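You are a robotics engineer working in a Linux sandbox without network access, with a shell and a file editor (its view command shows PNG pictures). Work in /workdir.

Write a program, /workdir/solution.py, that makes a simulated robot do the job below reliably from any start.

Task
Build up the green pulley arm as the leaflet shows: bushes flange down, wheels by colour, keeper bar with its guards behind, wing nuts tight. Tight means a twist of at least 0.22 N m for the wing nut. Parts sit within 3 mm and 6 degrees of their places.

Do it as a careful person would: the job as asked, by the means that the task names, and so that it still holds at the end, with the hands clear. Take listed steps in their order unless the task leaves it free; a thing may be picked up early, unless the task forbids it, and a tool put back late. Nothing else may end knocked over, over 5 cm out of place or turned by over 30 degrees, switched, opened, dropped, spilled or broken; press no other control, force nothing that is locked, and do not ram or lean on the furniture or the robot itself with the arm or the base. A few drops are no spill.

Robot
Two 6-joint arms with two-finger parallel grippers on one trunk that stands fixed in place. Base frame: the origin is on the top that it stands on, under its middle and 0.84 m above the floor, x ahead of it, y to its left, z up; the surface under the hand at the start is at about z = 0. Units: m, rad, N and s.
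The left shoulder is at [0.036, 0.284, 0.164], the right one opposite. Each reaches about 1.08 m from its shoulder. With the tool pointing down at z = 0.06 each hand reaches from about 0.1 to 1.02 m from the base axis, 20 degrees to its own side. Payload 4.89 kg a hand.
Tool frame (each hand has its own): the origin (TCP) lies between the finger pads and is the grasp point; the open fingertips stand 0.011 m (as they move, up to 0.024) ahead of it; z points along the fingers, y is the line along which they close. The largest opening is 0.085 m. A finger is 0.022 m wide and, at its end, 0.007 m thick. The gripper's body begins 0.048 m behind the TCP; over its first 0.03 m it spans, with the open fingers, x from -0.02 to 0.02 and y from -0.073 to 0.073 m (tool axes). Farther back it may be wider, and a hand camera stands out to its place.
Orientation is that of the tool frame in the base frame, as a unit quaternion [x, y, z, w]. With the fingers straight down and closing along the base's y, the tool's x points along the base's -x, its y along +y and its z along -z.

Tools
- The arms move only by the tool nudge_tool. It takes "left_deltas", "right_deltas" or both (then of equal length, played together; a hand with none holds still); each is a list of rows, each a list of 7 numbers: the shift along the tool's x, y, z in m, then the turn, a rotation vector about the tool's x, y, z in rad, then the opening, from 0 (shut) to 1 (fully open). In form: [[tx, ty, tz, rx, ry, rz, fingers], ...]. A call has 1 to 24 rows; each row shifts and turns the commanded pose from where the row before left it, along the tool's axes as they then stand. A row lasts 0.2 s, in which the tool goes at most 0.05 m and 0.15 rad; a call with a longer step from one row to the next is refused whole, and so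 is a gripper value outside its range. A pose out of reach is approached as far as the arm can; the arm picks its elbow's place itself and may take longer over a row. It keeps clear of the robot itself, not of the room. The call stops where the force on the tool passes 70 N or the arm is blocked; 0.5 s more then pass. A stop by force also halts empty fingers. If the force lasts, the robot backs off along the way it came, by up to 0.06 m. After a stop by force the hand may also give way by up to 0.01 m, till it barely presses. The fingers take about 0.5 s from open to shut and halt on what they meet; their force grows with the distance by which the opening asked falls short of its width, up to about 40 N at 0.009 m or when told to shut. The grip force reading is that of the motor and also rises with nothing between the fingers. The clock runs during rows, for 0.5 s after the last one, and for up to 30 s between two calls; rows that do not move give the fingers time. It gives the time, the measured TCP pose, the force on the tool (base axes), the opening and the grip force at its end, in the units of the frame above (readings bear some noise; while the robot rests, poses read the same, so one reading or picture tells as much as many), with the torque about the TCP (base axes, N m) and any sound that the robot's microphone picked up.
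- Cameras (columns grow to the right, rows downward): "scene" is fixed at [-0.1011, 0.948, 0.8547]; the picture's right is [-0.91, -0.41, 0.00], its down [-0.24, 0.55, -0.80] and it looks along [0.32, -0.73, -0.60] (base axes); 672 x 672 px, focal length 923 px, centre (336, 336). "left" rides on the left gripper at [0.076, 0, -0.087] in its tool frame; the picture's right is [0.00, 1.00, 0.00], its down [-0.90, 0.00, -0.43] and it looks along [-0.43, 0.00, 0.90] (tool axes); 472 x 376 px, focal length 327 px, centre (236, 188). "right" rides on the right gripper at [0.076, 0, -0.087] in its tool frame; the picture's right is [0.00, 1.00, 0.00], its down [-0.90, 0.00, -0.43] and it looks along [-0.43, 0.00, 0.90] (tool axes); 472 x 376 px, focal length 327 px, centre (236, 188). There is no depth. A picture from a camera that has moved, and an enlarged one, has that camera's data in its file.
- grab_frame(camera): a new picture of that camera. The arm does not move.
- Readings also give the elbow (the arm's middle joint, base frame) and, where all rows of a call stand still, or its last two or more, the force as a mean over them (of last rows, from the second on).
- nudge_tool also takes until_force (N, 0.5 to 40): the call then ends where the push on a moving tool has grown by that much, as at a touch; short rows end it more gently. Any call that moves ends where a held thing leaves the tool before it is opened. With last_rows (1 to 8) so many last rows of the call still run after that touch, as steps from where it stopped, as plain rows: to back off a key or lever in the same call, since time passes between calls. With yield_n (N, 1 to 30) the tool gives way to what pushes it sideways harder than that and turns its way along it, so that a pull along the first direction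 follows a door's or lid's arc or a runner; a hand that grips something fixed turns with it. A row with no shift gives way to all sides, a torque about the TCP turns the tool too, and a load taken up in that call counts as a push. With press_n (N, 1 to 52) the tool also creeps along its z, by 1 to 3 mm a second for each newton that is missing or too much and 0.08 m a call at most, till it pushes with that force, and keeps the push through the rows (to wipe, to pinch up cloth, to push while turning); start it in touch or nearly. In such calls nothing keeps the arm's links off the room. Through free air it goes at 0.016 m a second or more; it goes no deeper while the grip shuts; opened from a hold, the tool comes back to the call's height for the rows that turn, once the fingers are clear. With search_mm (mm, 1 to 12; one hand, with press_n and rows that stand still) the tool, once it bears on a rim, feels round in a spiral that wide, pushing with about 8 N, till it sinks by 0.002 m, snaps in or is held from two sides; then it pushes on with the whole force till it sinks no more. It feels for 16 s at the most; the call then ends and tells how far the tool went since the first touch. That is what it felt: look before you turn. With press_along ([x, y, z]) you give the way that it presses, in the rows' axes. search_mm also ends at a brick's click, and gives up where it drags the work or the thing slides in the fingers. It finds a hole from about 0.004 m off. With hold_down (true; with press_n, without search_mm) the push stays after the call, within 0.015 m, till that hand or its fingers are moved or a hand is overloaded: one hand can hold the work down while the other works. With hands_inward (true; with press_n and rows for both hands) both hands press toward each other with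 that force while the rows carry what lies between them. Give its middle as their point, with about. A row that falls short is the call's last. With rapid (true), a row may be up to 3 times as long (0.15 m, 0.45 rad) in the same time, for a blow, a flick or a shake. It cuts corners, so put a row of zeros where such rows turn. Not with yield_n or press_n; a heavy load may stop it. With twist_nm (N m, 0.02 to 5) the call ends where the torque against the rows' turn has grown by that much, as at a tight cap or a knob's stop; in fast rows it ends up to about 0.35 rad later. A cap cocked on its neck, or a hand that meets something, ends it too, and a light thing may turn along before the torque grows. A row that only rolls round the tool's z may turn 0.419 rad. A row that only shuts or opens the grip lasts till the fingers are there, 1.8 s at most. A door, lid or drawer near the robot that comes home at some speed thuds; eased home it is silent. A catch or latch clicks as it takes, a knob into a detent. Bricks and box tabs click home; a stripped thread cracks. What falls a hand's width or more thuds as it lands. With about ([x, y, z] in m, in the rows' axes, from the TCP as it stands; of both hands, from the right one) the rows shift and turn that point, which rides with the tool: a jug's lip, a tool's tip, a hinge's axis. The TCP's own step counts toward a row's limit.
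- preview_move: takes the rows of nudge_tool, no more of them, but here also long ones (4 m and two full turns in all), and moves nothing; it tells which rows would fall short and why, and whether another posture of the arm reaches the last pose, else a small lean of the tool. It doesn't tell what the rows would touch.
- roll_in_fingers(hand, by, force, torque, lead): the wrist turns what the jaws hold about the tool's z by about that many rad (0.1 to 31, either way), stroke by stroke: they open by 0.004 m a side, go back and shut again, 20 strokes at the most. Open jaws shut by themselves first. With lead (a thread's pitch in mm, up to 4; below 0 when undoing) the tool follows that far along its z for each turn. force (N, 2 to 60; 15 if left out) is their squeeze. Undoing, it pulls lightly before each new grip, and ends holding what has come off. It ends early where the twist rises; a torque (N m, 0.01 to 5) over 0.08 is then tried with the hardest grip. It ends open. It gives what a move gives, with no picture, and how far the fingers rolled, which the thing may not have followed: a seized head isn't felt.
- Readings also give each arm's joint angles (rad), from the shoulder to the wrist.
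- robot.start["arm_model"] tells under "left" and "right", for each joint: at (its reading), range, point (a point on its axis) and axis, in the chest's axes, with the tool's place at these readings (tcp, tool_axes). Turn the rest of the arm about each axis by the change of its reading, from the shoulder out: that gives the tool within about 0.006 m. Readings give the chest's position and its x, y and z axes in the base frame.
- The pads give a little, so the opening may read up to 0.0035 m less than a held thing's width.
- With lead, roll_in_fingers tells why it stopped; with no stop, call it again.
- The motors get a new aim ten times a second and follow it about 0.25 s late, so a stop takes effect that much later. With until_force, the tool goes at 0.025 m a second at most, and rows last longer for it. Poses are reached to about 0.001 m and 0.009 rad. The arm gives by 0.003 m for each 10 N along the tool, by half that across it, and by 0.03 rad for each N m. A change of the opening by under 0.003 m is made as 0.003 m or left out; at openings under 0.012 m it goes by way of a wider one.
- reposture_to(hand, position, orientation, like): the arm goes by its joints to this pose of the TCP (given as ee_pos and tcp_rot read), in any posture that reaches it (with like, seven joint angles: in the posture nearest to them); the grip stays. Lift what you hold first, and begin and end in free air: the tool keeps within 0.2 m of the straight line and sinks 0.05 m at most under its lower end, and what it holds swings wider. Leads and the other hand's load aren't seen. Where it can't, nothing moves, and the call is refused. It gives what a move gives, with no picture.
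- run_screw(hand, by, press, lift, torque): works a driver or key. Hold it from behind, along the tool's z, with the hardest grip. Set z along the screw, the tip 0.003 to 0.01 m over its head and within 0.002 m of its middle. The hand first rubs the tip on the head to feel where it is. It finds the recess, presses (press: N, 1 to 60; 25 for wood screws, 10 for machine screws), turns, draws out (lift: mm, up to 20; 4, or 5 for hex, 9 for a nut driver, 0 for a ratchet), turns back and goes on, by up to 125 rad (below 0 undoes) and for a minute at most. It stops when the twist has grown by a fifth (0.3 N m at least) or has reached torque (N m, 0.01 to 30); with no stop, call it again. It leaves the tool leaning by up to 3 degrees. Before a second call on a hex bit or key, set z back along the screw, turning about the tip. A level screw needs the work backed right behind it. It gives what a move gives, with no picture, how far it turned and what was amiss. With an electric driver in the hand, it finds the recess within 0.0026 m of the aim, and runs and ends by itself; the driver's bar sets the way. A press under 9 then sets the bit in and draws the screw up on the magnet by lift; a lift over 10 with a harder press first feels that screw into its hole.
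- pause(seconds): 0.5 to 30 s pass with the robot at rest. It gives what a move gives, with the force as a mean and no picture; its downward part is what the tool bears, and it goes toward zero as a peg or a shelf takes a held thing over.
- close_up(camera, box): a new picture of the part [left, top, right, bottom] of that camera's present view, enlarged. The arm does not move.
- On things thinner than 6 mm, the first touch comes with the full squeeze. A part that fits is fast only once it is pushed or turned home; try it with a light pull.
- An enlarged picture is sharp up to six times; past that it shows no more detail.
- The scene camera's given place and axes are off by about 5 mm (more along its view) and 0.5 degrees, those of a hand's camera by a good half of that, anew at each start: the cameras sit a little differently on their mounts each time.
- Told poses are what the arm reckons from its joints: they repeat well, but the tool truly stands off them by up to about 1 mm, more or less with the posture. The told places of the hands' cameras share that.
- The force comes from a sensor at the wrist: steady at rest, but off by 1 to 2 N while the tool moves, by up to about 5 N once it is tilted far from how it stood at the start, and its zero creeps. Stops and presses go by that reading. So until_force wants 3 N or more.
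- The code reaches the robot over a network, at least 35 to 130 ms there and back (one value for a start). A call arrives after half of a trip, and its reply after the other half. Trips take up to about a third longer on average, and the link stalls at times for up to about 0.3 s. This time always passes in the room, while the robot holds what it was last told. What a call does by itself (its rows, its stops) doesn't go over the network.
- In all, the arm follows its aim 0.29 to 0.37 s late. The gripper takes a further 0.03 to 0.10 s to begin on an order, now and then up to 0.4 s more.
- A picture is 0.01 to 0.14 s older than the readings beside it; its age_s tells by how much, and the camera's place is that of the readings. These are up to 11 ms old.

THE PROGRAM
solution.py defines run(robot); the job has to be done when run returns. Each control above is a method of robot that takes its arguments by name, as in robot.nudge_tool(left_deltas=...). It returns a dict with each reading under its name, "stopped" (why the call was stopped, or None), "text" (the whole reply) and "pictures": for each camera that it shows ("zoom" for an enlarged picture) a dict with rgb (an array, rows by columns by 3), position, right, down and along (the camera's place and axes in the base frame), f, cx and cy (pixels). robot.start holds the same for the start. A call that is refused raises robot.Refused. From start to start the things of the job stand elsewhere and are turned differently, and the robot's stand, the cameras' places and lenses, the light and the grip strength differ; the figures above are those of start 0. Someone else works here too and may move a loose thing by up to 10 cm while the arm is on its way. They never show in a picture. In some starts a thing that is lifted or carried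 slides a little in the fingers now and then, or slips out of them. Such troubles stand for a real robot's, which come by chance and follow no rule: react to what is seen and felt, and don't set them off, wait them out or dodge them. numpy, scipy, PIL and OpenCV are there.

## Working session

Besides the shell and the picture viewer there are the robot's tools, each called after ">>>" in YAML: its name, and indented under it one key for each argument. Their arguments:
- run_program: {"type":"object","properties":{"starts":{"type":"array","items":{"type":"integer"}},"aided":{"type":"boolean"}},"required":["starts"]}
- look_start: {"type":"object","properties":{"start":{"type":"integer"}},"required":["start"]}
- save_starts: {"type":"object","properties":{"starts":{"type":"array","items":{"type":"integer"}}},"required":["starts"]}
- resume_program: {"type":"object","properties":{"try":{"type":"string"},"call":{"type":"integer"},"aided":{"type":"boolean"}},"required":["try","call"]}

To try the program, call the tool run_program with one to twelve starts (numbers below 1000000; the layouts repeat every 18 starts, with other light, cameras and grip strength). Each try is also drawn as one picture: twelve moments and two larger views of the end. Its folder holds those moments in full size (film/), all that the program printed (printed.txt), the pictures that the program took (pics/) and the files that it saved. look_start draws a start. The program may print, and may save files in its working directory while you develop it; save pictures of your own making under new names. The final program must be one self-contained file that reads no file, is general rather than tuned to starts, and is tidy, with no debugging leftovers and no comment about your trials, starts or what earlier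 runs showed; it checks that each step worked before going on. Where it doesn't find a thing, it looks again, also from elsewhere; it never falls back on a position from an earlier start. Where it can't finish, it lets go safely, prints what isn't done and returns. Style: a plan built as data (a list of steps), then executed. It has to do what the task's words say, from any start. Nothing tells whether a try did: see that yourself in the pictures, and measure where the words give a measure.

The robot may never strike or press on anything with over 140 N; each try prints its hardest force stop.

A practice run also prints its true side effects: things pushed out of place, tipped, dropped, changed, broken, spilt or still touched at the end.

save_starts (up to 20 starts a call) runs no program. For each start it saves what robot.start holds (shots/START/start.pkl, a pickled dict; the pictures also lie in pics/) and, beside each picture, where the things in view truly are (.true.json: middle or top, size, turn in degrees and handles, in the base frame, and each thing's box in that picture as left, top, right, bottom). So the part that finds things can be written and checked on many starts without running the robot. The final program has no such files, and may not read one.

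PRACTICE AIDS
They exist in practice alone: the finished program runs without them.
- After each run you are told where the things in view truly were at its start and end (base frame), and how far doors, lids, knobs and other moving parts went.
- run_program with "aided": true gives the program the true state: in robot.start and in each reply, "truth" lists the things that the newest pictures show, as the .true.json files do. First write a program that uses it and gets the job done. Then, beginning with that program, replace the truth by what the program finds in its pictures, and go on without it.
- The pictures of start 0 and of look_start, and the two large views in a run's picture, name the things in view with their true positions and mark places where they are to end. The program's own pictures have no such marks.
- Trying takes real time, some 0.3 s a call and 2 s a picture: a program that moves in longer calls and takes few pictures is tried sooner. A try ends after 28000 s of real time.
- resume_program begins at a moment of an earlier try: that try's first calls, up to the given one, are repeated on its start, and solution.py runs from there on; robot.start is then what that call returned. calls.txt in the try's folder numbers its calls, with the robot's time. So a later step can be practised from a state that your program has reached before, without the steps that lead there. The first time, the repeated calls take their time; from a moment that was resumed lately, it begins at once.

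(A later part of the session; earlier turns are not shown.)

```bash
cd /workdir && sed -n 520,980p solution.py
```

```text
        cv2.fillConvexPoly(mask, cv2.convexHull(view.project(pose.place(corners)).round().astype(np.int32)), 1)
    return mask


def is_brass(view, model, pose):
    blue = tints(view.rgb)[1]
    return np.median(blue[outline_mask(view, model, pose) > 0]) < min(np.median(blue), -0.35)


def clutter(view, model, pose, places):
    """For each set of points beside a part, how many sharp edges of other things the picture shows there."""
    energy = view.tensor[..., 2]
    edges = energy / (energy + 10 * view.faint + 0.03 ** 2)
    edges[cv2.dilate(outline_mask(view, model, pose), np.ones((9, 9), np.uint8)) > 0] = 0
    edges = cv2.GaussianBlur(edges ** 2, (0, 0), 3)
    return sample(edges, view.project(np.array(places))).mean(axis=1)


def wheel_colour(view, pose):
    face = pose.place(np.vstack([circle(radius * MM, 16 * MM) for radius in (16, 19, 25)]))
    red, blue, _ = (np.median(tint) for tint in tints(sample(view.rgb, view.project(face)[None])))
    surroundings = np.median(tints(view.rgb[::4, ::4])[1])
    if red > 0.35:
        return "red"
    if red < -0.11 and blue > 0.1:
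        return "blue"
    return "yellow" if blue < min(0.6 * surroundings, -0.1) else "white"


def wheel_orders(rgb):
    """What each drawing of the finished arm in a picture shows: the wheels' colours from the wall plate on."""
    red, blue, bright = tints(cv2.GaussianBlur(rgb, (0, 0), 0.7))
    paper = bright >= np.percentile(bright, 70)
    red, blue, bright = (tint - np.median(tint[paper]) for tint in (red, blue, bright))
    inks = {"red": red > 0.55, "blue": (blue > 0.35) & (red < -0.12),
            "yellow": (blue < -0.55) & (red > -0.05) & (red < 0.35) & (bright > -1.0)}
    drawn = (bright < -0.6) | inks["yellow"]
    count, labels, boxes, _ = cv2.connectedComponentsWithStats(
        cv2.morphologyEx(drawn.astype(np.uint8), cv2.MORPH_CLOSE, np.ones((3, 3), np.uint8)))
    orders = []
    for label in range(1, count):
        left, top, width, height, area = boxes[label]
        cut_off = min(left, top) == 0 or left + width == rgb.shape[1] or top + height == rgb.shape[0]
        drawing = labels == label
        if cut_off or area < 500 or np.median(bright[drawing]) > -0.8:
            continue
        if any((ink & drawing).sum() < 0.01 * area for ink in inks.values()):
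            continue
        pixels = np.argwhere(drawing)
        along, across = (pixels @ np.linalg.svd(pixels - pixels.mean(0), full_matrices=False)[2].T).T
        along = (along - along.min()) / np.ptp(along)
        if np.ptp(across[along > 0.88]) > np.ptp(across[along < 0.12]):
            along = 1 - along
        stations = (np.array(STATIONS) + 215) / 365
        order = ["white"] * 4
        for colour, ink in inks.items():
            misses = np.abs(stations - np.median(along[ink[drawing]]))
            if misses.min() < 0.07:
                order[misses.argmin()] = colour
        if len(set(order)) == 4:
            orders.append(tuple(order))
    return orders


# ---------------------------------------------------------------- the hand

FULL_OPENING = 0.085
ROW_SHIFT, ROW_TURN, ROW_ROLL = 0.045, 0.14, 0.41  # the most that one row is to go
ROLL_RANGE = 2.95  # of the wrist's last joint, either way


class Setback(Exception):
    """Something did not go as meant; the step may be tried again."""


def fingertips(opening):
    """How far the fingertips stand ahead of the TCP."""
    return MM * np.interp(opening / MM, [0, 12, 25, 39, 56, 64, 85], [24.1, 24.5, 24, 22.7, 19.8, 17.9, 11.3])


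def gripper_points(opening, length):
    """Points of the fingers and of what carries them, from the tips back by that length, in the tool's frame."""
    return np.array([(x, side * (opening / 2 + out * (7 * MM + 10 * back ** 2)), fingertips(opening) - back)
                     for back in np.arange(0, length, 5 * MM) for x in (-0.011, 0, 0.011)
                     for out in (0, 0.5, 1) for side in (1, -1)])


def pointing(yaw, lean=(0, 0, 0)):
    """The fingers down, turned by yaw about the vertical and then leant by a level rotation vector."""
    return turn(lean) @ rz(yaw) @ DOWN


def lean_and_yaw(R):
    axis = np.cross(-UP, R[:, 2])
    lean = unit(axis) * math.atan2(np.linalg.norm(axis), -R[2, 2])
    return lean, heading(-turn(lean).T @ R[:, 0])


def squared(held, height):
    """A part's pose in the tool's frame, rolled about the point at that height until it is parallel to the pads."""
    R = rx(math.atan(held.R[1, 2] / held.R[2, 2])) @ held.R
    return Pose(held.place(UP * height) - R @ UP * height, R)


class Hand:
    """One arm with its gripper and camera."""

    def __init__(self, robot, side):
        self.robot, self.side, self.reading = robot, side, robot.start
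        self.sense = 1 if side == "left" else -1
        model = robot.start["arm_model"][side]
        self.swivel = np.add(model["point"][0], robot.start["chest position"])  # on the first joint's axis
        self.offset = np.subtract(model["tcp"], model["point"][0]) @ model["axis"][1]  # of the tool, to the left
        self.opening = min(self.width, FULL_OPENING)
        self.lens = np.zeros(7)
        first = View(robot.start["pictures"][side], self.lens)
        self.mount, self.f, self.size = self.pose.inverse() @ first.told, first.f, first.size

    def read(self, name):
        return np.array(self.reading[f"{self.side}_{name}"], float)

    @property
    def pose(self):
        return Pose(self.read("ee_pos"), Rotation.from_quat(self.read("tcp_rot")).as_matrix())

    @property
    def width(self):
        return float(self.read("width"))

    @property
    def roll(self):
        """The wrist's last joint, counted as the yaw is."""
        return self.sense * float(self.read("joint angles")[6])

    @property
    def push(self):
        """The force with which the hand bears down."""
        return float(self.read("contact_force")[2])

    @property
    def twist(self):
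        """The torque with which the hand turns a thing clockwise, as seen from above."""
        return float(self.read("torque")[2])

    @property
    def tip_height(self):
        return self.pose.place([0, 0, fingertips(self.width)])[2]

    def holds(self, width):
        """Whether the opening is that of a grip on a thing so wide. The pads give a little."""
        return -4 * MM < self.width - width < 2.5 * MM

    def bearing(self, point):
        """The yaw at which the wrist's last joint is mid-range, with the fingers down over the point."""
        return heading(point - self.swivel) - math.asin(np.clip(self.offset / level_gap(point, self.swivel), -1, 1))

    def row(self, shift=(0, 0, 0), rotation=(0, 0, 0)):
        return [float(value) for value in (*shift, *rotation, self.opening / FULL_OPENING)]

    def rows_to(self, target, pace=ROW_SHIFT):
        """Rows from the present pose to the target, turning the way that the wrist has room for."""
        ends = []
        for pose in (self.pose, target):
            lean, yaw = lean_and_yaw(pose.R)
            bearing = self.bearing(pose.p)
            ends.append(np.array([*pose.p, *lean, bearing + wrap(yaw - bearing)]))
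        way = ends[1] - ends[0]
        count = math.ceil(max(np.linalg.norm(way[:3]) / pace, np.linalg.norm(way[3:]) / (0.9 * ROW_TURN), 1))
        poses = [Pose(state[:3], pointing(state[6], state[3:6])) for state in np.linspace(*ends, count + 1)]
        steps = [a.inverse() @ b for a, b in zip(poses, poses[1:])]
        return [self.row(step.p, turn_vector(step.R)) for step in steps]

    def send(self, rows, **options):
        """Plays the rows, and returns why they were stopped, if they were."""
        for first in range(0, len(rows), 24):
            self.reading = self.robot.nudge_tool(**{f"{self.side}_deltas": rows[first:first + 24]}, **options)
            if self.reading["stopped"]:
                return self.reading["stopped"]
        return None

    def move(self, target, pace=ROW_SHIFT, rest=0):
        """A move through free air; rest: how many rows the hand then stands still for."""
        start = self.pose
        for _ in range(3):
            stop = self.send(self.rows_to(target, pace) + [self.row()] * rest)
            if not stop and np.linalg.norm(self.pose.p - target.p) < 0.02:
                return
            if stop and "left the tool" not in stop:
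                self.send(self.rows_to(start, pace)[:2])
                break
        raise Setback(f"the {self.side} hand did not get through: {stop or 'out of reach'}")

    def rise(self, z, pace=ROW_SHIFT):
        if self.pose.p[2] < z - 5 * MM:
            self.move(Pose(at_height(self.pose.p, z), self.pose.R), pace)

    def descend(self, target, rest=0):
        """Goes down to the target by feel. If it meets something, it goes back."""
        start = self.pose
        if self.feel(target.p - start.p, 6, 5 * MM):
            self.move(start)
            raise Setback("the hand met something on its way down")
        self.move(target, rest=rest)

    def align(self, target):
        """Comes down on the target, at the end in short steps that each take out what the last one missed by."""
        self.descend(target.shifted(5 * MM * UP), rest=1)
        free = self.push
        for above in (2.5 * MM, 0, 0, 0):
            self.move(target.shifted(above * UP), rest=1)
            if self.push > free + 6:
                raise Setback("the hand met something on its way down")
            miss = self.pose.inverse() @ target
            if not above and np.linalg.norm(miss.p[:2]) < 0.35 * MM and np.linalg.norm(turn_vector(miss.R)) < 0.005:
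                return

    def shift(self, shift, pace, rest=0):
        """A short step that may end in touch, where the arm gives."""
        self.send(self.rows_to(self.pose.shifted(shift), pace) + [self.row()] * rest)

    def feel(self, shift, force, pace):
        """Shifts the hand until it meets that force, and tells whether it did."""
        stop = self.send(self.rows_to(self.pose.shifted(shift), pace), until_force=force)
        return bool(stop) and "left the tool" not in stop

    def set_jaws(self, opening):
        self.opening = opening
        self.send([self.row()])

    def roll_rows(self, angle, pace=ROW_ROLL):
        count = max(1, math.ceil(abs(angle) / pace))
        return [self.row(rotation=(0, 0, angle / count))] * count

    def fingers(self):
        """The fingers, as solids that hide what lies behind them."""
        half, ahead = self.width / 2, fingertips(self.width)
        return [face_planes(self.pose.place(block((-0.0115, 0.0115), (side * half, side * (half + 0.02)),
                                                  (-0.05, ahead + 0.5 * MM)))) for side in (1, -1)]

    def look(self):
        return View(self.robot.grab_frame(camera=self.side)["pictures"][self.side], self.lens)

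    def enlarge(self, centre, width):
        box = self.size * np.clip(width / self.size[0], 1 / 6, 1)
        corner = np.clip(centre - box / 2, 0, self.size - box)
        reply = self.robot.close_up(camera=self.side, box=[int(round(v)) for v in (*corner, *(corner + box))])
        return View(reply["pictures"]["zoom"], self.lens)

    def look_at(self, point, field):
        """An enlarged picture round the point, field metres wide there."""
        local = (self.pose @ self.mount @ Pose(self.lens[:3], turn(self.lens[3:6]))).inverse().place(point)
        return self.enlarge(self.size / 2 + self.f * local[:2] / local[2], self.f * field / local[2])


# ---------------------------------------------------------------- the job

TRAVEL = 0.125  # TCP height at which the fingers and their load clear the tray and the arm
ABOVE_ALL = 0.29  # and at which they clear what stands round the work
BESIDE = np.array([0.04, 0.0, 0.0])  # from a thing to the TCP, for a steep view of it past the fingers
SURVEYS = [(0.36, 0.02, 0.45), (0.30, 0.04, 0.45), (0.33, -0.12, 0.29), (0.33, 0.18, 0.29),
           (0.25, -0.12, 0.29), (0.25, 0.18, 0.29)]
PROPPED, FALLEN = 0.12, 0.8  # the tilts from which on a part counts as such
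PINCH_PLAY = 9 * MM  # by which the fingers open wider than what they are to pinch
TIGHT = 0.38  # N m: well over what is asked, and well under what would drag the pulley arm round
STROKE_END = -1.15  # the wrist's roll at the end of a half turn; it leaves room for the tightening


@dataclass
class Load:
    """A part in the fingers."""
    kind: Kind
    width: float
    taken_at: Pose  # where the tool took it
    pose: Pose = None  # in the tool's frame


class Job:
    def __init__(self, robot):
        self.hand, self.other = Hand(robot, "right"), Hand(robot, "left")
        self.arm = None  # pose of the pulley arm: x from its wall plate to its free end
        self.studs = []  # the studs' tops
        self.ground = None  # opposite corners of the patch of bench that the arm and its parts take up
        self.colours = None  # of the wheels, from the wall plate on
        self.begun = set()  # (kind, station) of the parts that the hand has set about
        self.fitted = set()  # and of those that are home
        self.seen = []  # (kind, colour, point) of the loose parts
        self.clearings = []  # (kind, point) of the flat places from which parts were taken
        self.failed_grips = []  # (point, yaw)
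        self.held = None  # the Load that the hand carries
        self.unloaded = 0.0  # what the push last read in free air

    # ---- getting about

    def on_ground(self, point):
        return self.ground is None or np.all((self.ground[0] < point[:2]) & (point[:2] < self.ground[1]))

    def travel(self, point, R=DOWN, z=TRAVEL, rest=2):
        """Goes over a point. If that is off the known ground, it comes to it from above."""
        target = Pose(at_height(point, z), R)
        if z >= ABOVE_ALL or self.on_ground(target.p) or self.on_ground(target.p - BESIDE):
            self.hand.rise(min(z, TRAVEL))
            return self.hand.move(target, rest=rest)
        self.hand.rise(ABOVE_ALL)
        self.hand.move(Pose(at_height(point, ABOVE_ALL), R))
        self.hand.descend(target, rest)

    def overview(self, place):
        if not self.held:
            self.hand.opening = FULL_OPENING
        self.travel(place, pointing(0, (0, 0.22, 0)), place[2])
        view = self.hand.look()
        return view, TopView(view, 18 * MM, self.hand.fingers())

    def clear_hands(self):
        """Lifts both hands. The idle arm rears up and turns inward, which takes its shoulder out of the way."""
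        self.other.rise(0.55)
        self.other.move(Pose(np.array([0.36, 0.05, 0.95]), rz(-0.6) @ ry(-1.4) @ DOWN))
        self.hand.rise(0.42)

    def withdraw(self):
        self.hand.rise(TRAVEL)
        self.hand.move(Pose(np.array([0.35, -0.1, 0.35]), DOWN))

    def let_go(self):
        """Puts back what the hand carries, or else opens it where it is, and lifts it."""
        hand, held, self.held = self.hand, self.held, None
        if held and hand.width > 2 * MM:
            self.travel(held.taken_at.p, held.taken_at.R, rest=0)
            hand.feel(-UP * TRAVEL, 5, 2.5 * MM)
            self.note(held.kind, held.taken_at.p)
        if hand.opening == 0:
            hand.set_jaws(min(hand.width + 16 * MM, FULL_OPENING))
        if hand.pose.p[2] < 0.06:
            hand.shift(-hand.pose.R[:, 2] * 0.04, 0.01)
        hand.rise(TRAVEL)

    # ---- finding things

    def note(self, kind, point, colour=None):
        self.forget(point)
        self.seen.append((kind, colour, at_height(point, max(point[2], 0.014))))

    def forget(self, point):
        self.seen = [note for note in self.seen if level_gap(note[2], point) > 0.02]

    def free_place(self, kind):
        """The flat place nearest to the middle of the work that has room for a part, or None."""
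        places = [point for former, point in self.clearings if (former is WHEELS or kind is not WHEELS)
                  and all(level_gap(point, note[2]) > 0.045 for note in self.seen)]
        return min(places, key=lambda point: level_gap(point, self.arm.p), default=None)

    def arm_model(self):
        return pulley_arm(sum(kind is WHEELS for kind, _ in self.fitted), (BARS, 1) in self.fitted)

    def find_arm(self):
        """Finds the pulley arm by its colour or, where parts cover that, round where it last stood."""
        model = self.arm_model()

        def sightings():
            for place in SURVEYS[1:] + SURVEYS[:1]:
                view, top = self.overview(place)
                yield recognise_strip(top, top.green(), model, 0)
                if self.arm:
                    poses = [Pose(self.arm.p, rz(0.025 * k) @ self.arm.R) for k in range(-20, 21)]
                    yield fit(view, model, poses, level_grid(0.11, 3 * MM), [0.01, 0.01, 0.002, 0, 0, 0.05], 2 * MM,
                              keep=8)

        best = best_of(sightings(), SURE)
        if best.score < LIKELY:
            raise Setback("the pulley arm was not found")
        self.arm = Pose(at_height(best.pose.p, 0), best.pose.R)
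        self.studs = [self.arm.place([x * MM, 0, STUD_TOP]) for x in STATIONS]

    def on_a_stud(self, view, point):
        """Whether what a view shows at the point may be a stud, or a part that is on one."""
        return any(level_gap(view.on_level(view.project(point), z), top) < 12 * MM
                   for top in self.studs for z in (0.03, 0.045, 0.06))

    def look_for(self, kind, point, radius, floors):
        """The pose of a loose part of that kind near the point, or None, and the enlarged view that shows it."""
        view = self.hand.look_at(point, kind.field)
        found = recognise(view, kind, point, radius, floors)
        usual = self.on_ground(found.pose.p) and found.pose.p[2] < 0.02
        loose = all(level_gap(found.pose.p, top) > 12 * MM for top in self.studs)
        return found.pose if loose and found.score > (LIKELY if usual else CLEAR) else None, view

    def survey(self, place, kind, count, floors=FLOORS[:1]):
        """Notes the loose parts of a kind that show from a place, until count of them are noted."""
        view, top = self.overview(place)
        spots = {BUSHES: top.bushes, WHEELS: top.wheels, NUTS: top.nuts}[kind]()
        spots = [point for point in spots if not self.on_a_stud(view, point)]
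        likeliest = [point for point in spots if self.on_ground(point)][:10]
        found = []
        for point in likeliest + [point for point in spots if not self.on_ground(point)][:10]:
            if len(found) == count:
                break
            if any(level_gap(point, known) < 0.02 for _, _, known in found):
                continue
            part, close = self.look_for(kind, point, 14 * MM, floors)
            if part:
                found.append((kind, wheel_colour(close, part) if kind is WHEELS else None, part.place([0, 0, 0.01])))
        self.seen = [note for note in self.seen if note[0] is not kind] + found

    def find_part(self, kind, colour, near, count):
        """A loose part's pose and the close view that shows it. count: how many of its kind are loose."""
        for tries, place in enumerate([None] + SURVEYS):
            if place:
                self.survey(place, kind, count, FLOORS[:tries])
            points = [point for sort, tint, point in self.seen if sort is kind and colour in (None, tint)]
            for point in sorted(points, key=lambda point: level_gap(point, near) + len(self.failed_yaws(point))):
                self.hand.opening = kind.width + kind.play
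                self.travel(point + BESIDE)
                self.forget(point)
                part, view = self.look_for(kind, point, 18 * MM, FLOORS)
                if part and (colour is None or wheel_colour(view, part) == colour):
                    self.note(kind, part.place([0, 0, 0.01]), colour)
                    return part, view
        raise Setback(f"no loose {colour + ' ' if colour else ''}{kind.name} was found")

    def find_bar(self):
        for place in SURVEYS:
            _, top = self.overview(place)
            found = best_of((recognise_strip(top, top.black(), BAR, *rest) for rest in BAR_RESTS), SURE)
            if found.score > FAINT:
                self.hand.opening = BARS.width + BARS.play
                self.travel(found.pose.p, pointing(heading(found.pose.R[:, 0])), 0.16)
                poses = [Pose(found.pose.p + UP * rise, found.pose.R @ ry(pitch) @ rx(roll)) for rise, pitch, roll
                         in product((0, -6 * MM, 6 * MM), (0, -0.06, 0.06), (0, -0.15, 0.15))]
                found = fit(self.hand.look(), BAR, poses, level_grid(0.015, 1 * MM),
                            [0.01, 0.01, 0.01, 0.1, 0.1, 0.05], 0.8 * MM, self.hand.fingers(), keep=8)
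                if found.score > LIKELY:
                    return found.pose
        raise Setback("the keeper bar was not found")

    def measure_stud(self, station):
        """Measures a stud's top from where the hand is. Tells whether it stands where it was thought to."""
        expected = self.studs[station]
        found = fit(self.hand.look_at(expected, 0.04), STUD_END, [Pose(expected, UPRIGHT)],
                    level_grid(6 * MM, 0.3 * MM), [0.01, 0.01, 0, 0, 0, 0], 0.25 * MM)
        if found.score > LIKELY:
            self.studs[station] = found.pose.p
        return found.score > LIKELY

    def measure_held(self):
        """The pose of the carried part in the tool's frame."""
        hand, kind, expected = self.hand, self.held.kind, self.held.pose
        if not hand.holds(self.held.width):
            raise Setback(f"the {kind.name} is no longer in the fingers")
        tool, pivot = hand.pose, np.array([0, 0, 0.018])
        view = hand.look() if kind is BARS else hand.look_at((tool @ expected).place([0, 0, 0.01]), 0.7 * kind.field)

        def slid_by(steps, radius):
            tilts = np.arange(-steps, steps + 1) * 0.06
            spins = tilts[::2] if kind is NUTS else [0]
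            poses = [tool @ Pose(pivot - ry(tilt) @ pivot, ry(tilt)) @ expected @ Pose(np.zeros(3), rz(spin))
                     for tilt in tilts for spin in spins]
            shifts = level_grid(radius, 0.6 * MM)[:, [0, 2, 1]] @ tool.R.T
            return fit(view, kind.model, poses, shifts, [0.005] * 3 + [0.05] * 3, 0.4 * MM, hand.fingers(), keep=5)

        best = best_of((slid_by(*scope) for scope in ((0, 3 * MM), (8, 10 * MM))), SURE)
        if best.score > FAINT:
```

```bash
cd /workdir && sed -n 980,1458p solution.py
```

```text
        if best.score > FAINT:
            self.held.pose = tool.inverse() @ best.pose
        if kind is BARS:  # its roll hardly shows in a picture, but its flat sides lie square on the pads
            self.held.pose = squared(self.held.pose, kind.press_face)
        return self.held.pose

    def seen_on_stud(self, kind, station):
        """Looks at a stud, and returns the pose of the part of that kind on it, or None."""
        place = self.studs[station]
        self.travel(place + BESIDE)
        if kind is BARS:
            view, origin, attitudes = self.hand.look(), self.arm_middle().p, [self.arm_middle().R]
        else:
            view, origin = self.hand.look_at(at_height(place, kind.seat + 0.012), 0.7 * kind.field), place
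            attitudes = [pose.R for pose in kind.standing]
        heights = np.arange(kind.seat - 2 * MM, STUD_TOP + 2 * MM, 0.8 * MM)
        shifts = np.vstack([level_grid(1.8 * MM, 0.6 * MM) + UP * (z - kind.seat) for z in heights])
        screens = self.hand.fingers() + [face_planes(stud(0) * MM + at_height(top, 0)) for top in self.studs]
        found = fit(view, kind.model, [Pose(at_height(origin, kind.seat), R) for R in attitudes], shifts,
                    [0.003] * 3 + [0.03] * 3, 0.4 * MM, screens)
        return found.pose if found.score > FAINT else None

    def arm_middle(self):
        """The middle of the row of studs, and its direction, as last measured."""
        return Pose(np.mean(self.studs, axis=0), rz(heading(self.studs[-1] - self.studs[0])))

    # ---- preparing

    def take_stock(self):
        """Finds the wheels. With the pulley arm they mark out the ground where the hand has room."""
        wheels = {}
        for place in SURVEYS:
            self.survey(place, WHEELS, len(self.colours))
            wheels.update({colour: point for _, colour, point in self.seen})
            if len(wheels) == len(self.colours):
                points = np.array([*self.studs, *wheels.values()])[:, :2]
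                self.ground = (points.min(axis=0) - 0.05, points.max(axis=0) + 0.05)
                return
        raise Setback("the four wheels were not found")

    def calibrate(self):
        """Finds how the camera sits on its mount, from several views of one wheel."""
        hand = self.hand
        wheel, _ = self.find_part(WHEELS, None, self.arm.p + [0, 0.1, 0], 4)
        top = wheel.place([0, 0, 16 * MM])
        hand.opening = FULL_OPENING
        views = []
        for offset, yaw, lean in (((0.03, 0.05, 0.13), 0, 0), ((0, 0, 0.07), 1.5, 0), ((0, 0, 0.07), 0, 0.3),
                                  ((0, 0, 0.07), -1.5, 0), ((0, 0, 0.07), 0, -0.45), ((0, -0.04, 0.19), 0, 0)):
            hand.move(Pose(top + ry(lean) @ offset, pointing(yaw, (0, lean, 0))), rest=2)
            views.append(hand.look_at(top, 0.095))
        lens, centre, ring = hand.lens, wheel.p, circle(0.025, 16 * MM)

        def misses(values):
            for view in views:
                view.correct(values[:7])
            return np.concatenate([((view.project(ring + values[7:]) - uv) / view.scale(centre)).ravel()
                                   for view, uv in zip(views, seen)])

        usual = np.array([0.003] * 3 + [0.006] * 3 + [0.004])
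        for radius in (12 * MM, 2 * MM):
            fits = [fit(view, WHEEL, [Pose(centre, UPRIGHT)], level_grid(radius, 0.6 * MM), [0.01] * 3 + [0] * 3,
                        0.6 * MM) for view in views]
            seen = [view.project(ring + found.pose.p) for view, found in zip(views, fits)]
            values = least_squares(lambda x: np.r_[misses(x) / (0.4 * MM), x[:7] / usual], np.r_[lens, centre],
                                   x_scale=MM).x
            worst = np.abs(misses(values)).max()
            lens, centre = values[:7], values[7:]
        if worst > 0.8 * MM or min(found.score for found in fits) < LIKELY:
            raise Setback("the views of the wheel do not agree")
        hand.lens = lens
        self.note(WHEELS, top, wheel_colour(views[0], Pose(centre, UPRIGHT)))

    def read_leaflet(self):
        hand, readings = self.hand, []
        for ahead, aside, lean in ((0.13, -0.1, -0.55), (0.1, 0.0, -0.6), (0.1, -0.2, -0.6), (0.13, -0.1, -0.3)):
            hand.move(Pose(at_height(self.arm.p + [ahead, aside, 0], 0.34), pointing(0, (0, lean, 0))), rest=1)
            for across, width in ((0.5, 1), (0.3, 0.55), (0.6, 0.55)):
                readings += wheel_orders(hand.enlarge(hand.size * [across, 0.3], hand.size[0] * width).rgb)
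            order = max(readings, key=readings.count, default=None)
            if readings.count(order) >= max(2, 0.75 * len(readings)):
                self.colours = order
                return
        raise Setback("the order of the wheels could not be read from the leaflet")

    # ---- taking parts

    def failed_yaws(self, place):
        return [yaw for point, yaw in self.failed_grips if level_gap(point, place) < 15 * MM]

    def yaw_cost(self, part, yaw):
        """Speaks for small yaws, and against those at which a grip of this part has failed."""
        return 0.003 * abs(yaw) + sum(math.cos(yaw - failed) ** 8 for failed in self.failed_yaws(part.p))

    def grip_yaw(self, kind, part, view):
        """The yaw at which to take a standing part: along a nut's wings, else where the fingers have most room."""
        if kind is NUTS:
            return wrap(heading(part.R[:, 0]) + 0.5, math.pi) - 0.5
        gap = np.linspace(kind.width / 2 + 2 * MM, (kind.width + kind.play) / 2 + 12 * MM, 9)
        footprint = np.array([(x, side * y, z) for x in np.linspace(-0.013, 0.013, 14) for y in gap
                              for side in (1, -1) for z in (2 * MM, 17 * MM)])
        yaws = np.arange(-7, 5) * math.pi / 12
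        crowding = clutter(view, kind.model, part, [part.p + footprint @ rz(yaw).T for yaw in yaws])
        return yaws[np.argmin(crowding + [self.yaw_cost(part, yaw) for yaw in yaws])]

    def best_pinch(self, kind, part, view):
        """The tool's pose and the width of a pinch that holds a part squarely and keeps clear of other things."""
        corners, body = part.place(kind.model.corners), part.place(kind.model.points[::6])
        if part.tilt < PROPPED:
            corners = corners[corners[:, 2] > corners[:, 2].max() - 8 * MM]
        to_arm, solids = self.arm.inverse(), self.arm_model().solids
        pinches, costs, footprints = [], [], []
        bearing, step = self.hand.bearing(part.p), math.pi / 12
        for yaw in bearing + wrap(heading(part.R[:, 0]) - bearing, step) + np.arange(-10, 11) * step:
            closing = rz(yaw)[:, 1]
            along = corners @ closing
            a, b = (corners[np.abs(along - end) < 0.7 * MM].mean(0) for end in (along.min(), along.max()))
            width, skew = np.ptp(along), 1 - unit(b - a) @ closing
            gripper, tips = (gripper_points(width + PINCH_PLAY, length) for length in (0.075, 0.02))
            for lean, aside in product((0, 0.35, 0.7), (0, 6 * MM, -6 * MM)):
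                R = rz(yaw) @ ry(lean) @ DOWN
                grip = Pose((a + b) / 2 + R @ [aside, 0, 4 * MM - fingertips(width)], R)
                fouled = inside((to_arm @ grip).place(gripper), solids, 2 * MM)
                drawn = np.vstack([body - R[:, 2] * back for back in np.arange(0.015, 0.061, 0.005)])
                hooked = inside(to_arm.place(drawn), solids, 1 * MM).any()
                pinches.append((grip, width))
                footprints.append(grip.place(tips))
                costs.append(3 * skew + 0.05 * lean + 3 * abs(aside) + self.yaw_cost(part, yaw)
                             + hooked + fouled.any() + 10 * fouled.mean())
        return pinches[np.argmin(clutter(view, kind.model, part, footprints) + costs)]

    def reach(self, kind, point, width, leeway):
        """Feels its way to the point, of which it may fall short by the leeway, and closes the fingers.
        At a touch it first backs off if they lengthen much in closing to the width."""
        hand = self.hand
        way = point - hand.pose.p
        self.unloaded = hand.push
        lengthening = fingertips(width) - fingertips(hand.opening)
        if hand.feel(way, 4, 2 * MM) and lengthening > 1.2 * MM:
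            hand.move(hand.pose.shifted(-unit(way) * lengthening))
        if (point - hand.pose.p) @ unit(way) > leeway:
            raise Setback(f"the fingers met something on their way to the {kind.name}")
        hand.set_jaws(0)

    def now_holds(self, load):
        self.forget(self.failed_grips.pop()[0])
        self.held = load

    def take(self, kind, part, yaw, spot=None, width=None):
        """Grips a part from above and lifts it. spot, width: where on it, if not round its middle."""
        hand, R = self.hand, pointing(yaw)
        spot, width = spot or (0, 0, kind.tip_level), width or kind.width
        self.failed_grips.append((part.p, yaw))
        hand.opening = width + kind.play
        self.travel(part.place(spot), R, rest=0)
        hand.descend(Pose(at_height(part.place(spot), max(part.p[2] + 0.06, 0.075)), R), rest=2)
        view = hand.look() if kind is BARS else hand.look_at(part.place([0, 0, 0.01]), 0.7 * kind.field)
        again = fit(view, kind.model, [part], level_grid(5 * MM, 0.6 * MM), [0.005, 0.005, 0.001, 0, 0, 0.05],
                    0.5 * MM, hand.fingers())
        if again.score < LIKELY:
            raise Setback(f"the {kind.name} is no longer where it was")
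        part = again.pose
        grip = part.place(spot) + UP * fingertips(width)
        hand.descend(Pose(grip + UP * 0.028, R), rest=1)
        self.reach(kind, at_height(hand.pose.p, grip[2]), width, kind.leeway)
        if not hand.holds(width):
            raise Setback(f"the fingers did not close on the {kind.name}")
        in_tool = hand.pose.inverse() @ part
        self.now_holds(Load(kind, width, hand.pose, in_tool.shifted(in_tool.place(spot) * [0, -1, 0])))
        if kind in (BUSHES, WHEELS) and part.p[2] < 0.01:
            self.clearings.append((kind, part.p))
        hand.move(hand.pose.shifted(UP * 0.02), pace=0.01)

    def take_bar(self):
        """Takes the keeper bar across its middle or, if it lies askew or that has failed, by one of its guards."""
        bar = self.find_bar()
        along, failures = heading(bar.R[:, 0]), len(self.failed_yaws(bar.p))
        if bar.tilt < PROPPED and not failures:
            return self.take(BARS, bar, wrap(along + math.pi / 2, math.pi) - math.pi / 2)
        guard = sorted(STATIONS, key=abs)[failures % len(STATIONS)]
        self.take(BARS, bar, along + math.pi / 2, (guard * MM, 27 * MM, -3 * MM), 12 * MM)

    def carry_to(self, kind, place, R):
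        """Draws a pinched part out and sets it down at the place, with the tool in the attitude R."""
        hand = self.hand
        taken_at, back = hand.pose, -hand.pose.R[:, 2]
        if self.caught(back) or hand.feel(back * 0.06, 4, 3 * MM):
            hand.feel(taken_at.p - hand.pose.p, 8, 3 * MM)
            raise Setback(f"the {kind.name} does not come free")
        self.now_holds(Load(kind, hand.width, taken_at))
        self.travel(place, pointing(lean_and_yaw(R)[1]), rest=0)
        hand.move(Pose(at_height(place - R[:, 2] * 0.02, 0.1), R))
        hand.descend(hand.pose.shifted(-UP * 0.04), rest=2)
        if hand.width < 2 * MM:
            raise Setback(f"the {kind.name} is no longer in the fingers")
        hand.feel(-UP * 0.06, 4, 1.5 * MM)
        self.held = None
        hand.set_jaws(hand.width + 10 * MM)
        hand.move(hand.pose.shifted(UP * 0.04), pace=0.01)
        hand.rise(TRAVEL)
        self.note(kind, place)

    def stand_up(self, kind, part, place):
        """Takes a fallen bush or wheel across its axis, swings it nearly upright and sets it down at the place."""
        hand = self.hand
        centre, yaw = part.place([0, 0, kind.lying_grip]), heading(-part.R[:, 2])
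        bearing = hand.bearing(centre)
        R = pointing(bearing + np.clip(wrap(yaw - bearing), -ROLL_RANGE, ROLL_RANGE))
        self.failed_grips.append((part.p, yaw))
        hand.opening = kind.width + 6 * MM
        self.travel(centre, R, rest=0)
        hand.align(Pose(centre + UP * (fingertips(hand.opening) + kind.width / 2 + 3 * MM), R))
        self.reach(kind, hand.pose.p + UP * (centre[2] - 9 * MM - hand.tip_height), kind.width, 9 * MM)
        if not hand.holds(kind.width):
            raise Setback(f"the fingers did not close on the fallen {kind.name}")
        self.carry_to(kind, place, pointing(math.pi / 2, (-1.05, 0, 0)))

    def tip_up(self, nut):
        """Rolls a fallen nut onto its base: the shut fingers bear on its hub and draw it back.
        Returns where it should then stand."""
        hand, axis = self.hand, nut.R[:, 2]
        back, beyond = -unit(at_height(axis, 0)), nut.tilt - math.pi / 2  # beyond: if it rests on its wing tips
        spot = nut.p + unit(UP - axis[2] * axis) * NUTS.width / 2 - back * 5.8 * MM
        R = pointing(wrap(heading(back) + math.pi / 2, math.pi))
        hand.opening = 0
        self.travel(spot, R, rest=0)
        hand.descend(Pose(spot + UP * (fingertips(0) + 10 * MM), R), rest=1)
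        if not hand.feel(-UP * 14 * MM, 4, 1 * MM):
            raise Setback("the fallen wing nut is no longer where it was")
        hand.shift(-UP * (2 + 4 * beyond) * MM, 1 * MM)
        hand.shift(back * (23 + 18 * beyond) * MM, 1.5 * MM)
        hand.shift(UP * 0.02, 5 * MM)
        landing = nut.p + back * (8 + 9 * beyond) * MM
        self.forget(nut.p)
        self.note(NUTS, landing)
        return landing

    def move_out(self, kind, part, view, place):
        """Pinches a part that is propped up or hemmed in, and carries it to the place."""
        hand = self.hand
        grip, width = self.best_pinch(kind, part, view)
        self.failed_grips.append((part.p, lean_and_yaw(grip.R)[1]))
        hand.opening = width + PINCH_PLAY
        before = grip.shifted(-grip.R[:, 2] * 0.035)
        self.travel(grip.p - grip.R[:, 2] * 0.08, grip.R, max(TRAVEL, grip.p[2] + 0.08), rest=0)
        hand.descend(grip.shifted(-grip.R[:, 2] * 0.08))
        hand.descend(before, rest=1)
        self.reach(kind, grip.p, width, 12 * MM)
        if not 3 * MM < hand.width < width + 4 * MM:
            raise Setback(f"the fingers did not close on the {kind.name}")
        self.carry_to(kind, place + at_height(part.R[:, 2], 0) * 14 * MM, grip.R)

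    def awkward(self, kind, part):
        """Whether a part had better be moved to a flat, open place first."""
        along, across, _ = self.arm.inverse().place(part.p)
        by_the_arm = abs(across) < 0.07 and -0.27 < along < 0.2
        in_the_open = any(level_gap(part.p, point) < 0.03 for _, point in self.clearings)
        return (by_the_arm or bool(self.failed_yaws(part.p)) or PROPPED < part.tilt < FALLEN
                or kind is NUTS and part.tilt > FALLEN and not in_the_open)

    def fetch(self, kind, station):
        """Finds a part for the station and takes it, the right way up."""
        if kind is BARS:
            return self.take_bar()
        colour, near = self.colours[station] if kind is WHEELS else None, self.studs[station]
        for _ in range(6):
            part, view = self.find_part(kind, colour, near, len(STATIONS) - station)
            place = self.free_place(kind)
            near = part.p if place is None else place
            if place is not None and self.awkward(kind, part):
                self.move_out(kind, part, view, near)
            elif part.tilt < FALLEN:
                return self.take(kind, part, self.grip_yaw(kind, part, view))
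            elif kind is NUTS:
                near = self.tip_up(part)
            else:
                self.stand_up(kind, part, near)
        raise Setback(f"the {kind.name} could not be set upright")

    # ---- fitting parts

    def hold_over(self, kind, station, yaw=None):
        """Brings the carried part in line with its stud or studs, just over their tops."""
        hand = self.hand
        for last in (False, True):
            if kind is BARS:
                row = self.arm_middle()
                R = pointing(lean_and_yaw(row.R @ self.held.pose.R.T)[1])
                self.travel(self.studs[station] + R @ [-0.05, 0.035 * R[:, 1] @ row.R[:, 1], 0], R)
            else:
                self.travel(self.studs[station] + BESIDE)
            before = self.studs[station]
            if self.measure_stud(station):
                break
            if last:
                raise Setback("the stud was not found")
            self.find_arm()
        held = self.measure_held()
        if kind is BARS:
            target = row.shifted(self.studs[station] - before)
        else:
            swing = np.cross((DOWN @ held.R)[:, 2], UP)
            R = turn(unit(swing) * math.asin(np.linalg.norm(swing))) @ DOWN @ held.R
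            target = Pose(self.studs[station], rz(yaw or 0) @ R)
        tool = target.shifted(UP * 3 * MM) @ held.inverse()
        hand.move(Pose(at_height(tool.p, TRAVEL), tool.R))
        hand.align(tool)
        self.unloaded = hand.push
        return held

    def caught(self, way=UP):
        """Tries with a light pull whether the part in the fingers holds on to something."""
        for _ in range(2):
            self.hand.shift(way * 4 * MM, 1 * MM, rest=2)
            if self.hand.push < self.unloaded - 3.5:
                self.hand.shift(-way * 3 * MM, 1 * MM)
                return True
        return False

    def slide_on(self, kind, station):
        """Lowers the carried part over its stud as far as it goes lightly, and lets go of it."""
        hand = self.hand
        for depth in (9 * MM, 9 * MM, 3.5 * MM):
            held = self.hold_over(kind, station)
            hand.feel(-UP * 9 * MM, 5, 1.2 * MM)
            if (hand.pose @ held).p[2] > STUD_TOP - 1.5 * MM:
                continue
            borne = hand.feel(UP * (kind.seat - 5 * MM - (hand.pose @ held).p[2]), 11, 2 * MM)
            underside = (hand.pose @ held).p[2]
            if underside < STUD_TOP - depth and (borne or underside > kind.seat - 3.5 * MM) or self.caught():
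                hand.set_jaws(self.held.width + kind.play)
                self.held = None
                return hand.rise(TRAVEL)
        raise Setback(f"the {kind.name} does not go over the stud")

    def press_home(self, kind, station):
        """Presses a part down with the fingertips, to either side of the stud."""
        hand = self.hand
        middle = self.arm_middle()
        place = middle.p if kind is BARS else self.studs[station]
        R = pointing(heading(middle.R[:, 0]) + math.pi / 2)
        hand.opening = kind.press_gap
        self.travel(place, R, rest=1)
        hand.align(Pose(at_height(place, STUD_TOP + 8 * MM + fingertips(kind.press_gap)), R))
        face = kind.seat + kind.press_face
        hand.feel(UP * (face - 2 * MM - hand.tip_height), 5, 2.5 * MM)
        for _ in range(14):
            hand.shift(-UP * 3.9 * MM, 1 * MM)
            if hand.push > (20 if hand.tip_height < face + 0.3 * MM else 48):
                break
        hand.shift(UP * 0.015, 3 * MM)
        hand.rise(TRAVEL)

    def resume(self, kind, station):
        """The pose of a part that an earlier attempt has left on its stud, or None."""
        if (kind, station) not in self.begun:
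            self.begun.add((kind, station))
            return None
        part = self.seen_on_stud(kind, station)
        if part is None and not self.measure_stud(station):
            self.find_arm()
            part = self.seen_on_stud(kind, station)
        return part

    def fit_part(self, kind, station):
        """Sees to it that the part is on its stud and home."""
        part = self.resume(kind, station)
        if part is None:
            self.fetch(kind, station)
            self.slide_on(kind, station)
            part = self.seen_on_stud(kind, station)
        if part is not None and (kind is WHEELS or part.p[2] > kind.seat + 1.8 * MM):
            self.press_home(kind, station)
            part = self.seen_on_stud(kind, station)
        if part is None or part.p[2] > kind.seat + 2.8 * MM:
            raise Setback(f"the {kind.name} is not home")
        self.fitted.add((kind, station))

    def start_thread(self, station):
        """Sets the carried nut on its stud and turns it until a light pull shows that the thread has taken."""
        hand = self.hand
        for _ in range(3):
            held = self.hold_over(NUTS, station, hand.bearing(self.studs[station]) + 2.75)
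            if not hand.feel(-UP * 7 * MM, 4, 1 * MM):
                continue
            step = hand.row(rotation=hand.pose.R.T @ -UP * ROW_TURN)
            hand.send([step] * round((hand.roll - STROKE_END) / ROW_TURN), press_n=5, about=[float(v) for v in held.p])
            if self.caught():
                self.held = None
                hand.set_jaws(0.05)
                return lean_and_yaw(hand.pose.R)[1]
        raise Setback("the wing nut's thread does not take")

    def wind_tight(self, at_rest):
        """Turns the gripped nut on in small steps, until two in a row have met the full twist, or one much more.
        Returns the twist reached."""
        hand, twists = self.hand, [0.0, 0.0]
        while min(twists[-2:]) < TIGHT and twists[-1] < 1.35 * TIGHT:
            if hand.roll < 0.08 - ROLL_RANGE or len(twists) > 26:
                raise Setback("the wing nut is not tight yet")
            hand.send(hand.roll_rows(0.08, 0.04))
            twists.append(hand.twist - at_rest)
        return twists[-1]

    def screw_down(self, station, wings):
        """Runs a started nut down in half turns and tightens it. wings: the heading of its wings."""
        hand, place = self.hand, self.studs[station]
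        lowest = hand.bearing(place) + STROKE_END + 0.3
        hand.opening = 0.05
        grip = Pose(at_height(place, NUTS.seat + 3.5 * MM + fingertips(NUTS.width)),
                    pointing(lowest + (wings - lowest) % math.pi))
        if level_gap(hand.pose.p, place) > 5 * MM:
            self.travel(place, grip.R, rest=0)
        else:
            hand.send(hand.roll_rows(-2.9))
        hand.align(grip)
        for _ in range(20):
            at_rest = hand.twist
            hand.set_jaws(0)
            if not hand.holds(NUTS.width):
                raise Setback("the fingers did not close on the wing nut's hub")
            if hand.send(hand.roll_rows(hand.roll - STROKE_END), twist_nm=0.12):
                twist = self.wind_tight(at_rest)
                print(f"The wing nut on stud {station + 1} took a twist of {twist:.2f} N m.")
                hand.set_jaws(0.05)
                return hand.rise(TRAVEL)
            hand.opening = 0.05
            hand.send([hand.row()] + hand.roll_rows(-math.pi))
        raise Setback("the wing nut does not get tight")

    def fit_nut(self, station):
        nut = self.resume(NUTS, station)
        if nut is None:
            self.fetch(NUTS, station)
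            self.screw_down(station, self.start_thread(station))
        else:
            self.screw_down(station, heading(nut.R[:, 0]))
        nut = self.seen_on_stud(NUTS, station)
        if nut is None or nut.p[2] > NUTS.seat + 4 * MM:
            raise Setback("the wing nut is not down on the bar")


# ---------------------------------------------------------------- the plan

ATTEMPTS = 6
STUDS = range(len(STATIONS))
PLAN = [
    ("lift the hands clear", Job.clear_hands, ()),
    ("find the pulley arm", Job.find_arm, ()),
    ("read the wheels' order from the leaflet", Job.read_leaflet, ()),
    ("find the wheels", Job.take_stock, ()),
    ("calibrate the camera", Job.calibrate, ()),
    ("measure the pulley arm", Job.find_arm, ()),
    *[(f"fit the bush on stud {i + 1}", Job.fit_part, (BUSHES, i)) for i in STUDS],
    *[(f"fit the wheel on stud {i + 1}", Job.fit_part, (WHEELS, i)) for i in STUDS],
    ("fit the keeper bar", Job.fit_part, (BARS, 1)),
    *[(f"screw the wing nut tight on stud {i + 1}", Job.fit_nut, (i,)) for i in STUDS],
    ("take the hand away", Job.withdraw, ()),
]


def run(robot):
    job = Job(robot)
    troubles = (Setback, robot.Refused)
    for index, (name, action, arguments) in enumerate(PLAN):
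        for _ in range(ATTEMPTS):
            try:
                action(job, *arguments)
                break
            except troubles as trouble:
                print(f"{name}: {trouble}")
                with suppress(*troubles):
                    job.let_go()
        else:
            with suppress(*troubles):
                job.withdraw()
            print("Not done:", "; ".join(step[0] for step in PLAN[index:]))
            return
    print("The pulley arm is built up.")
```

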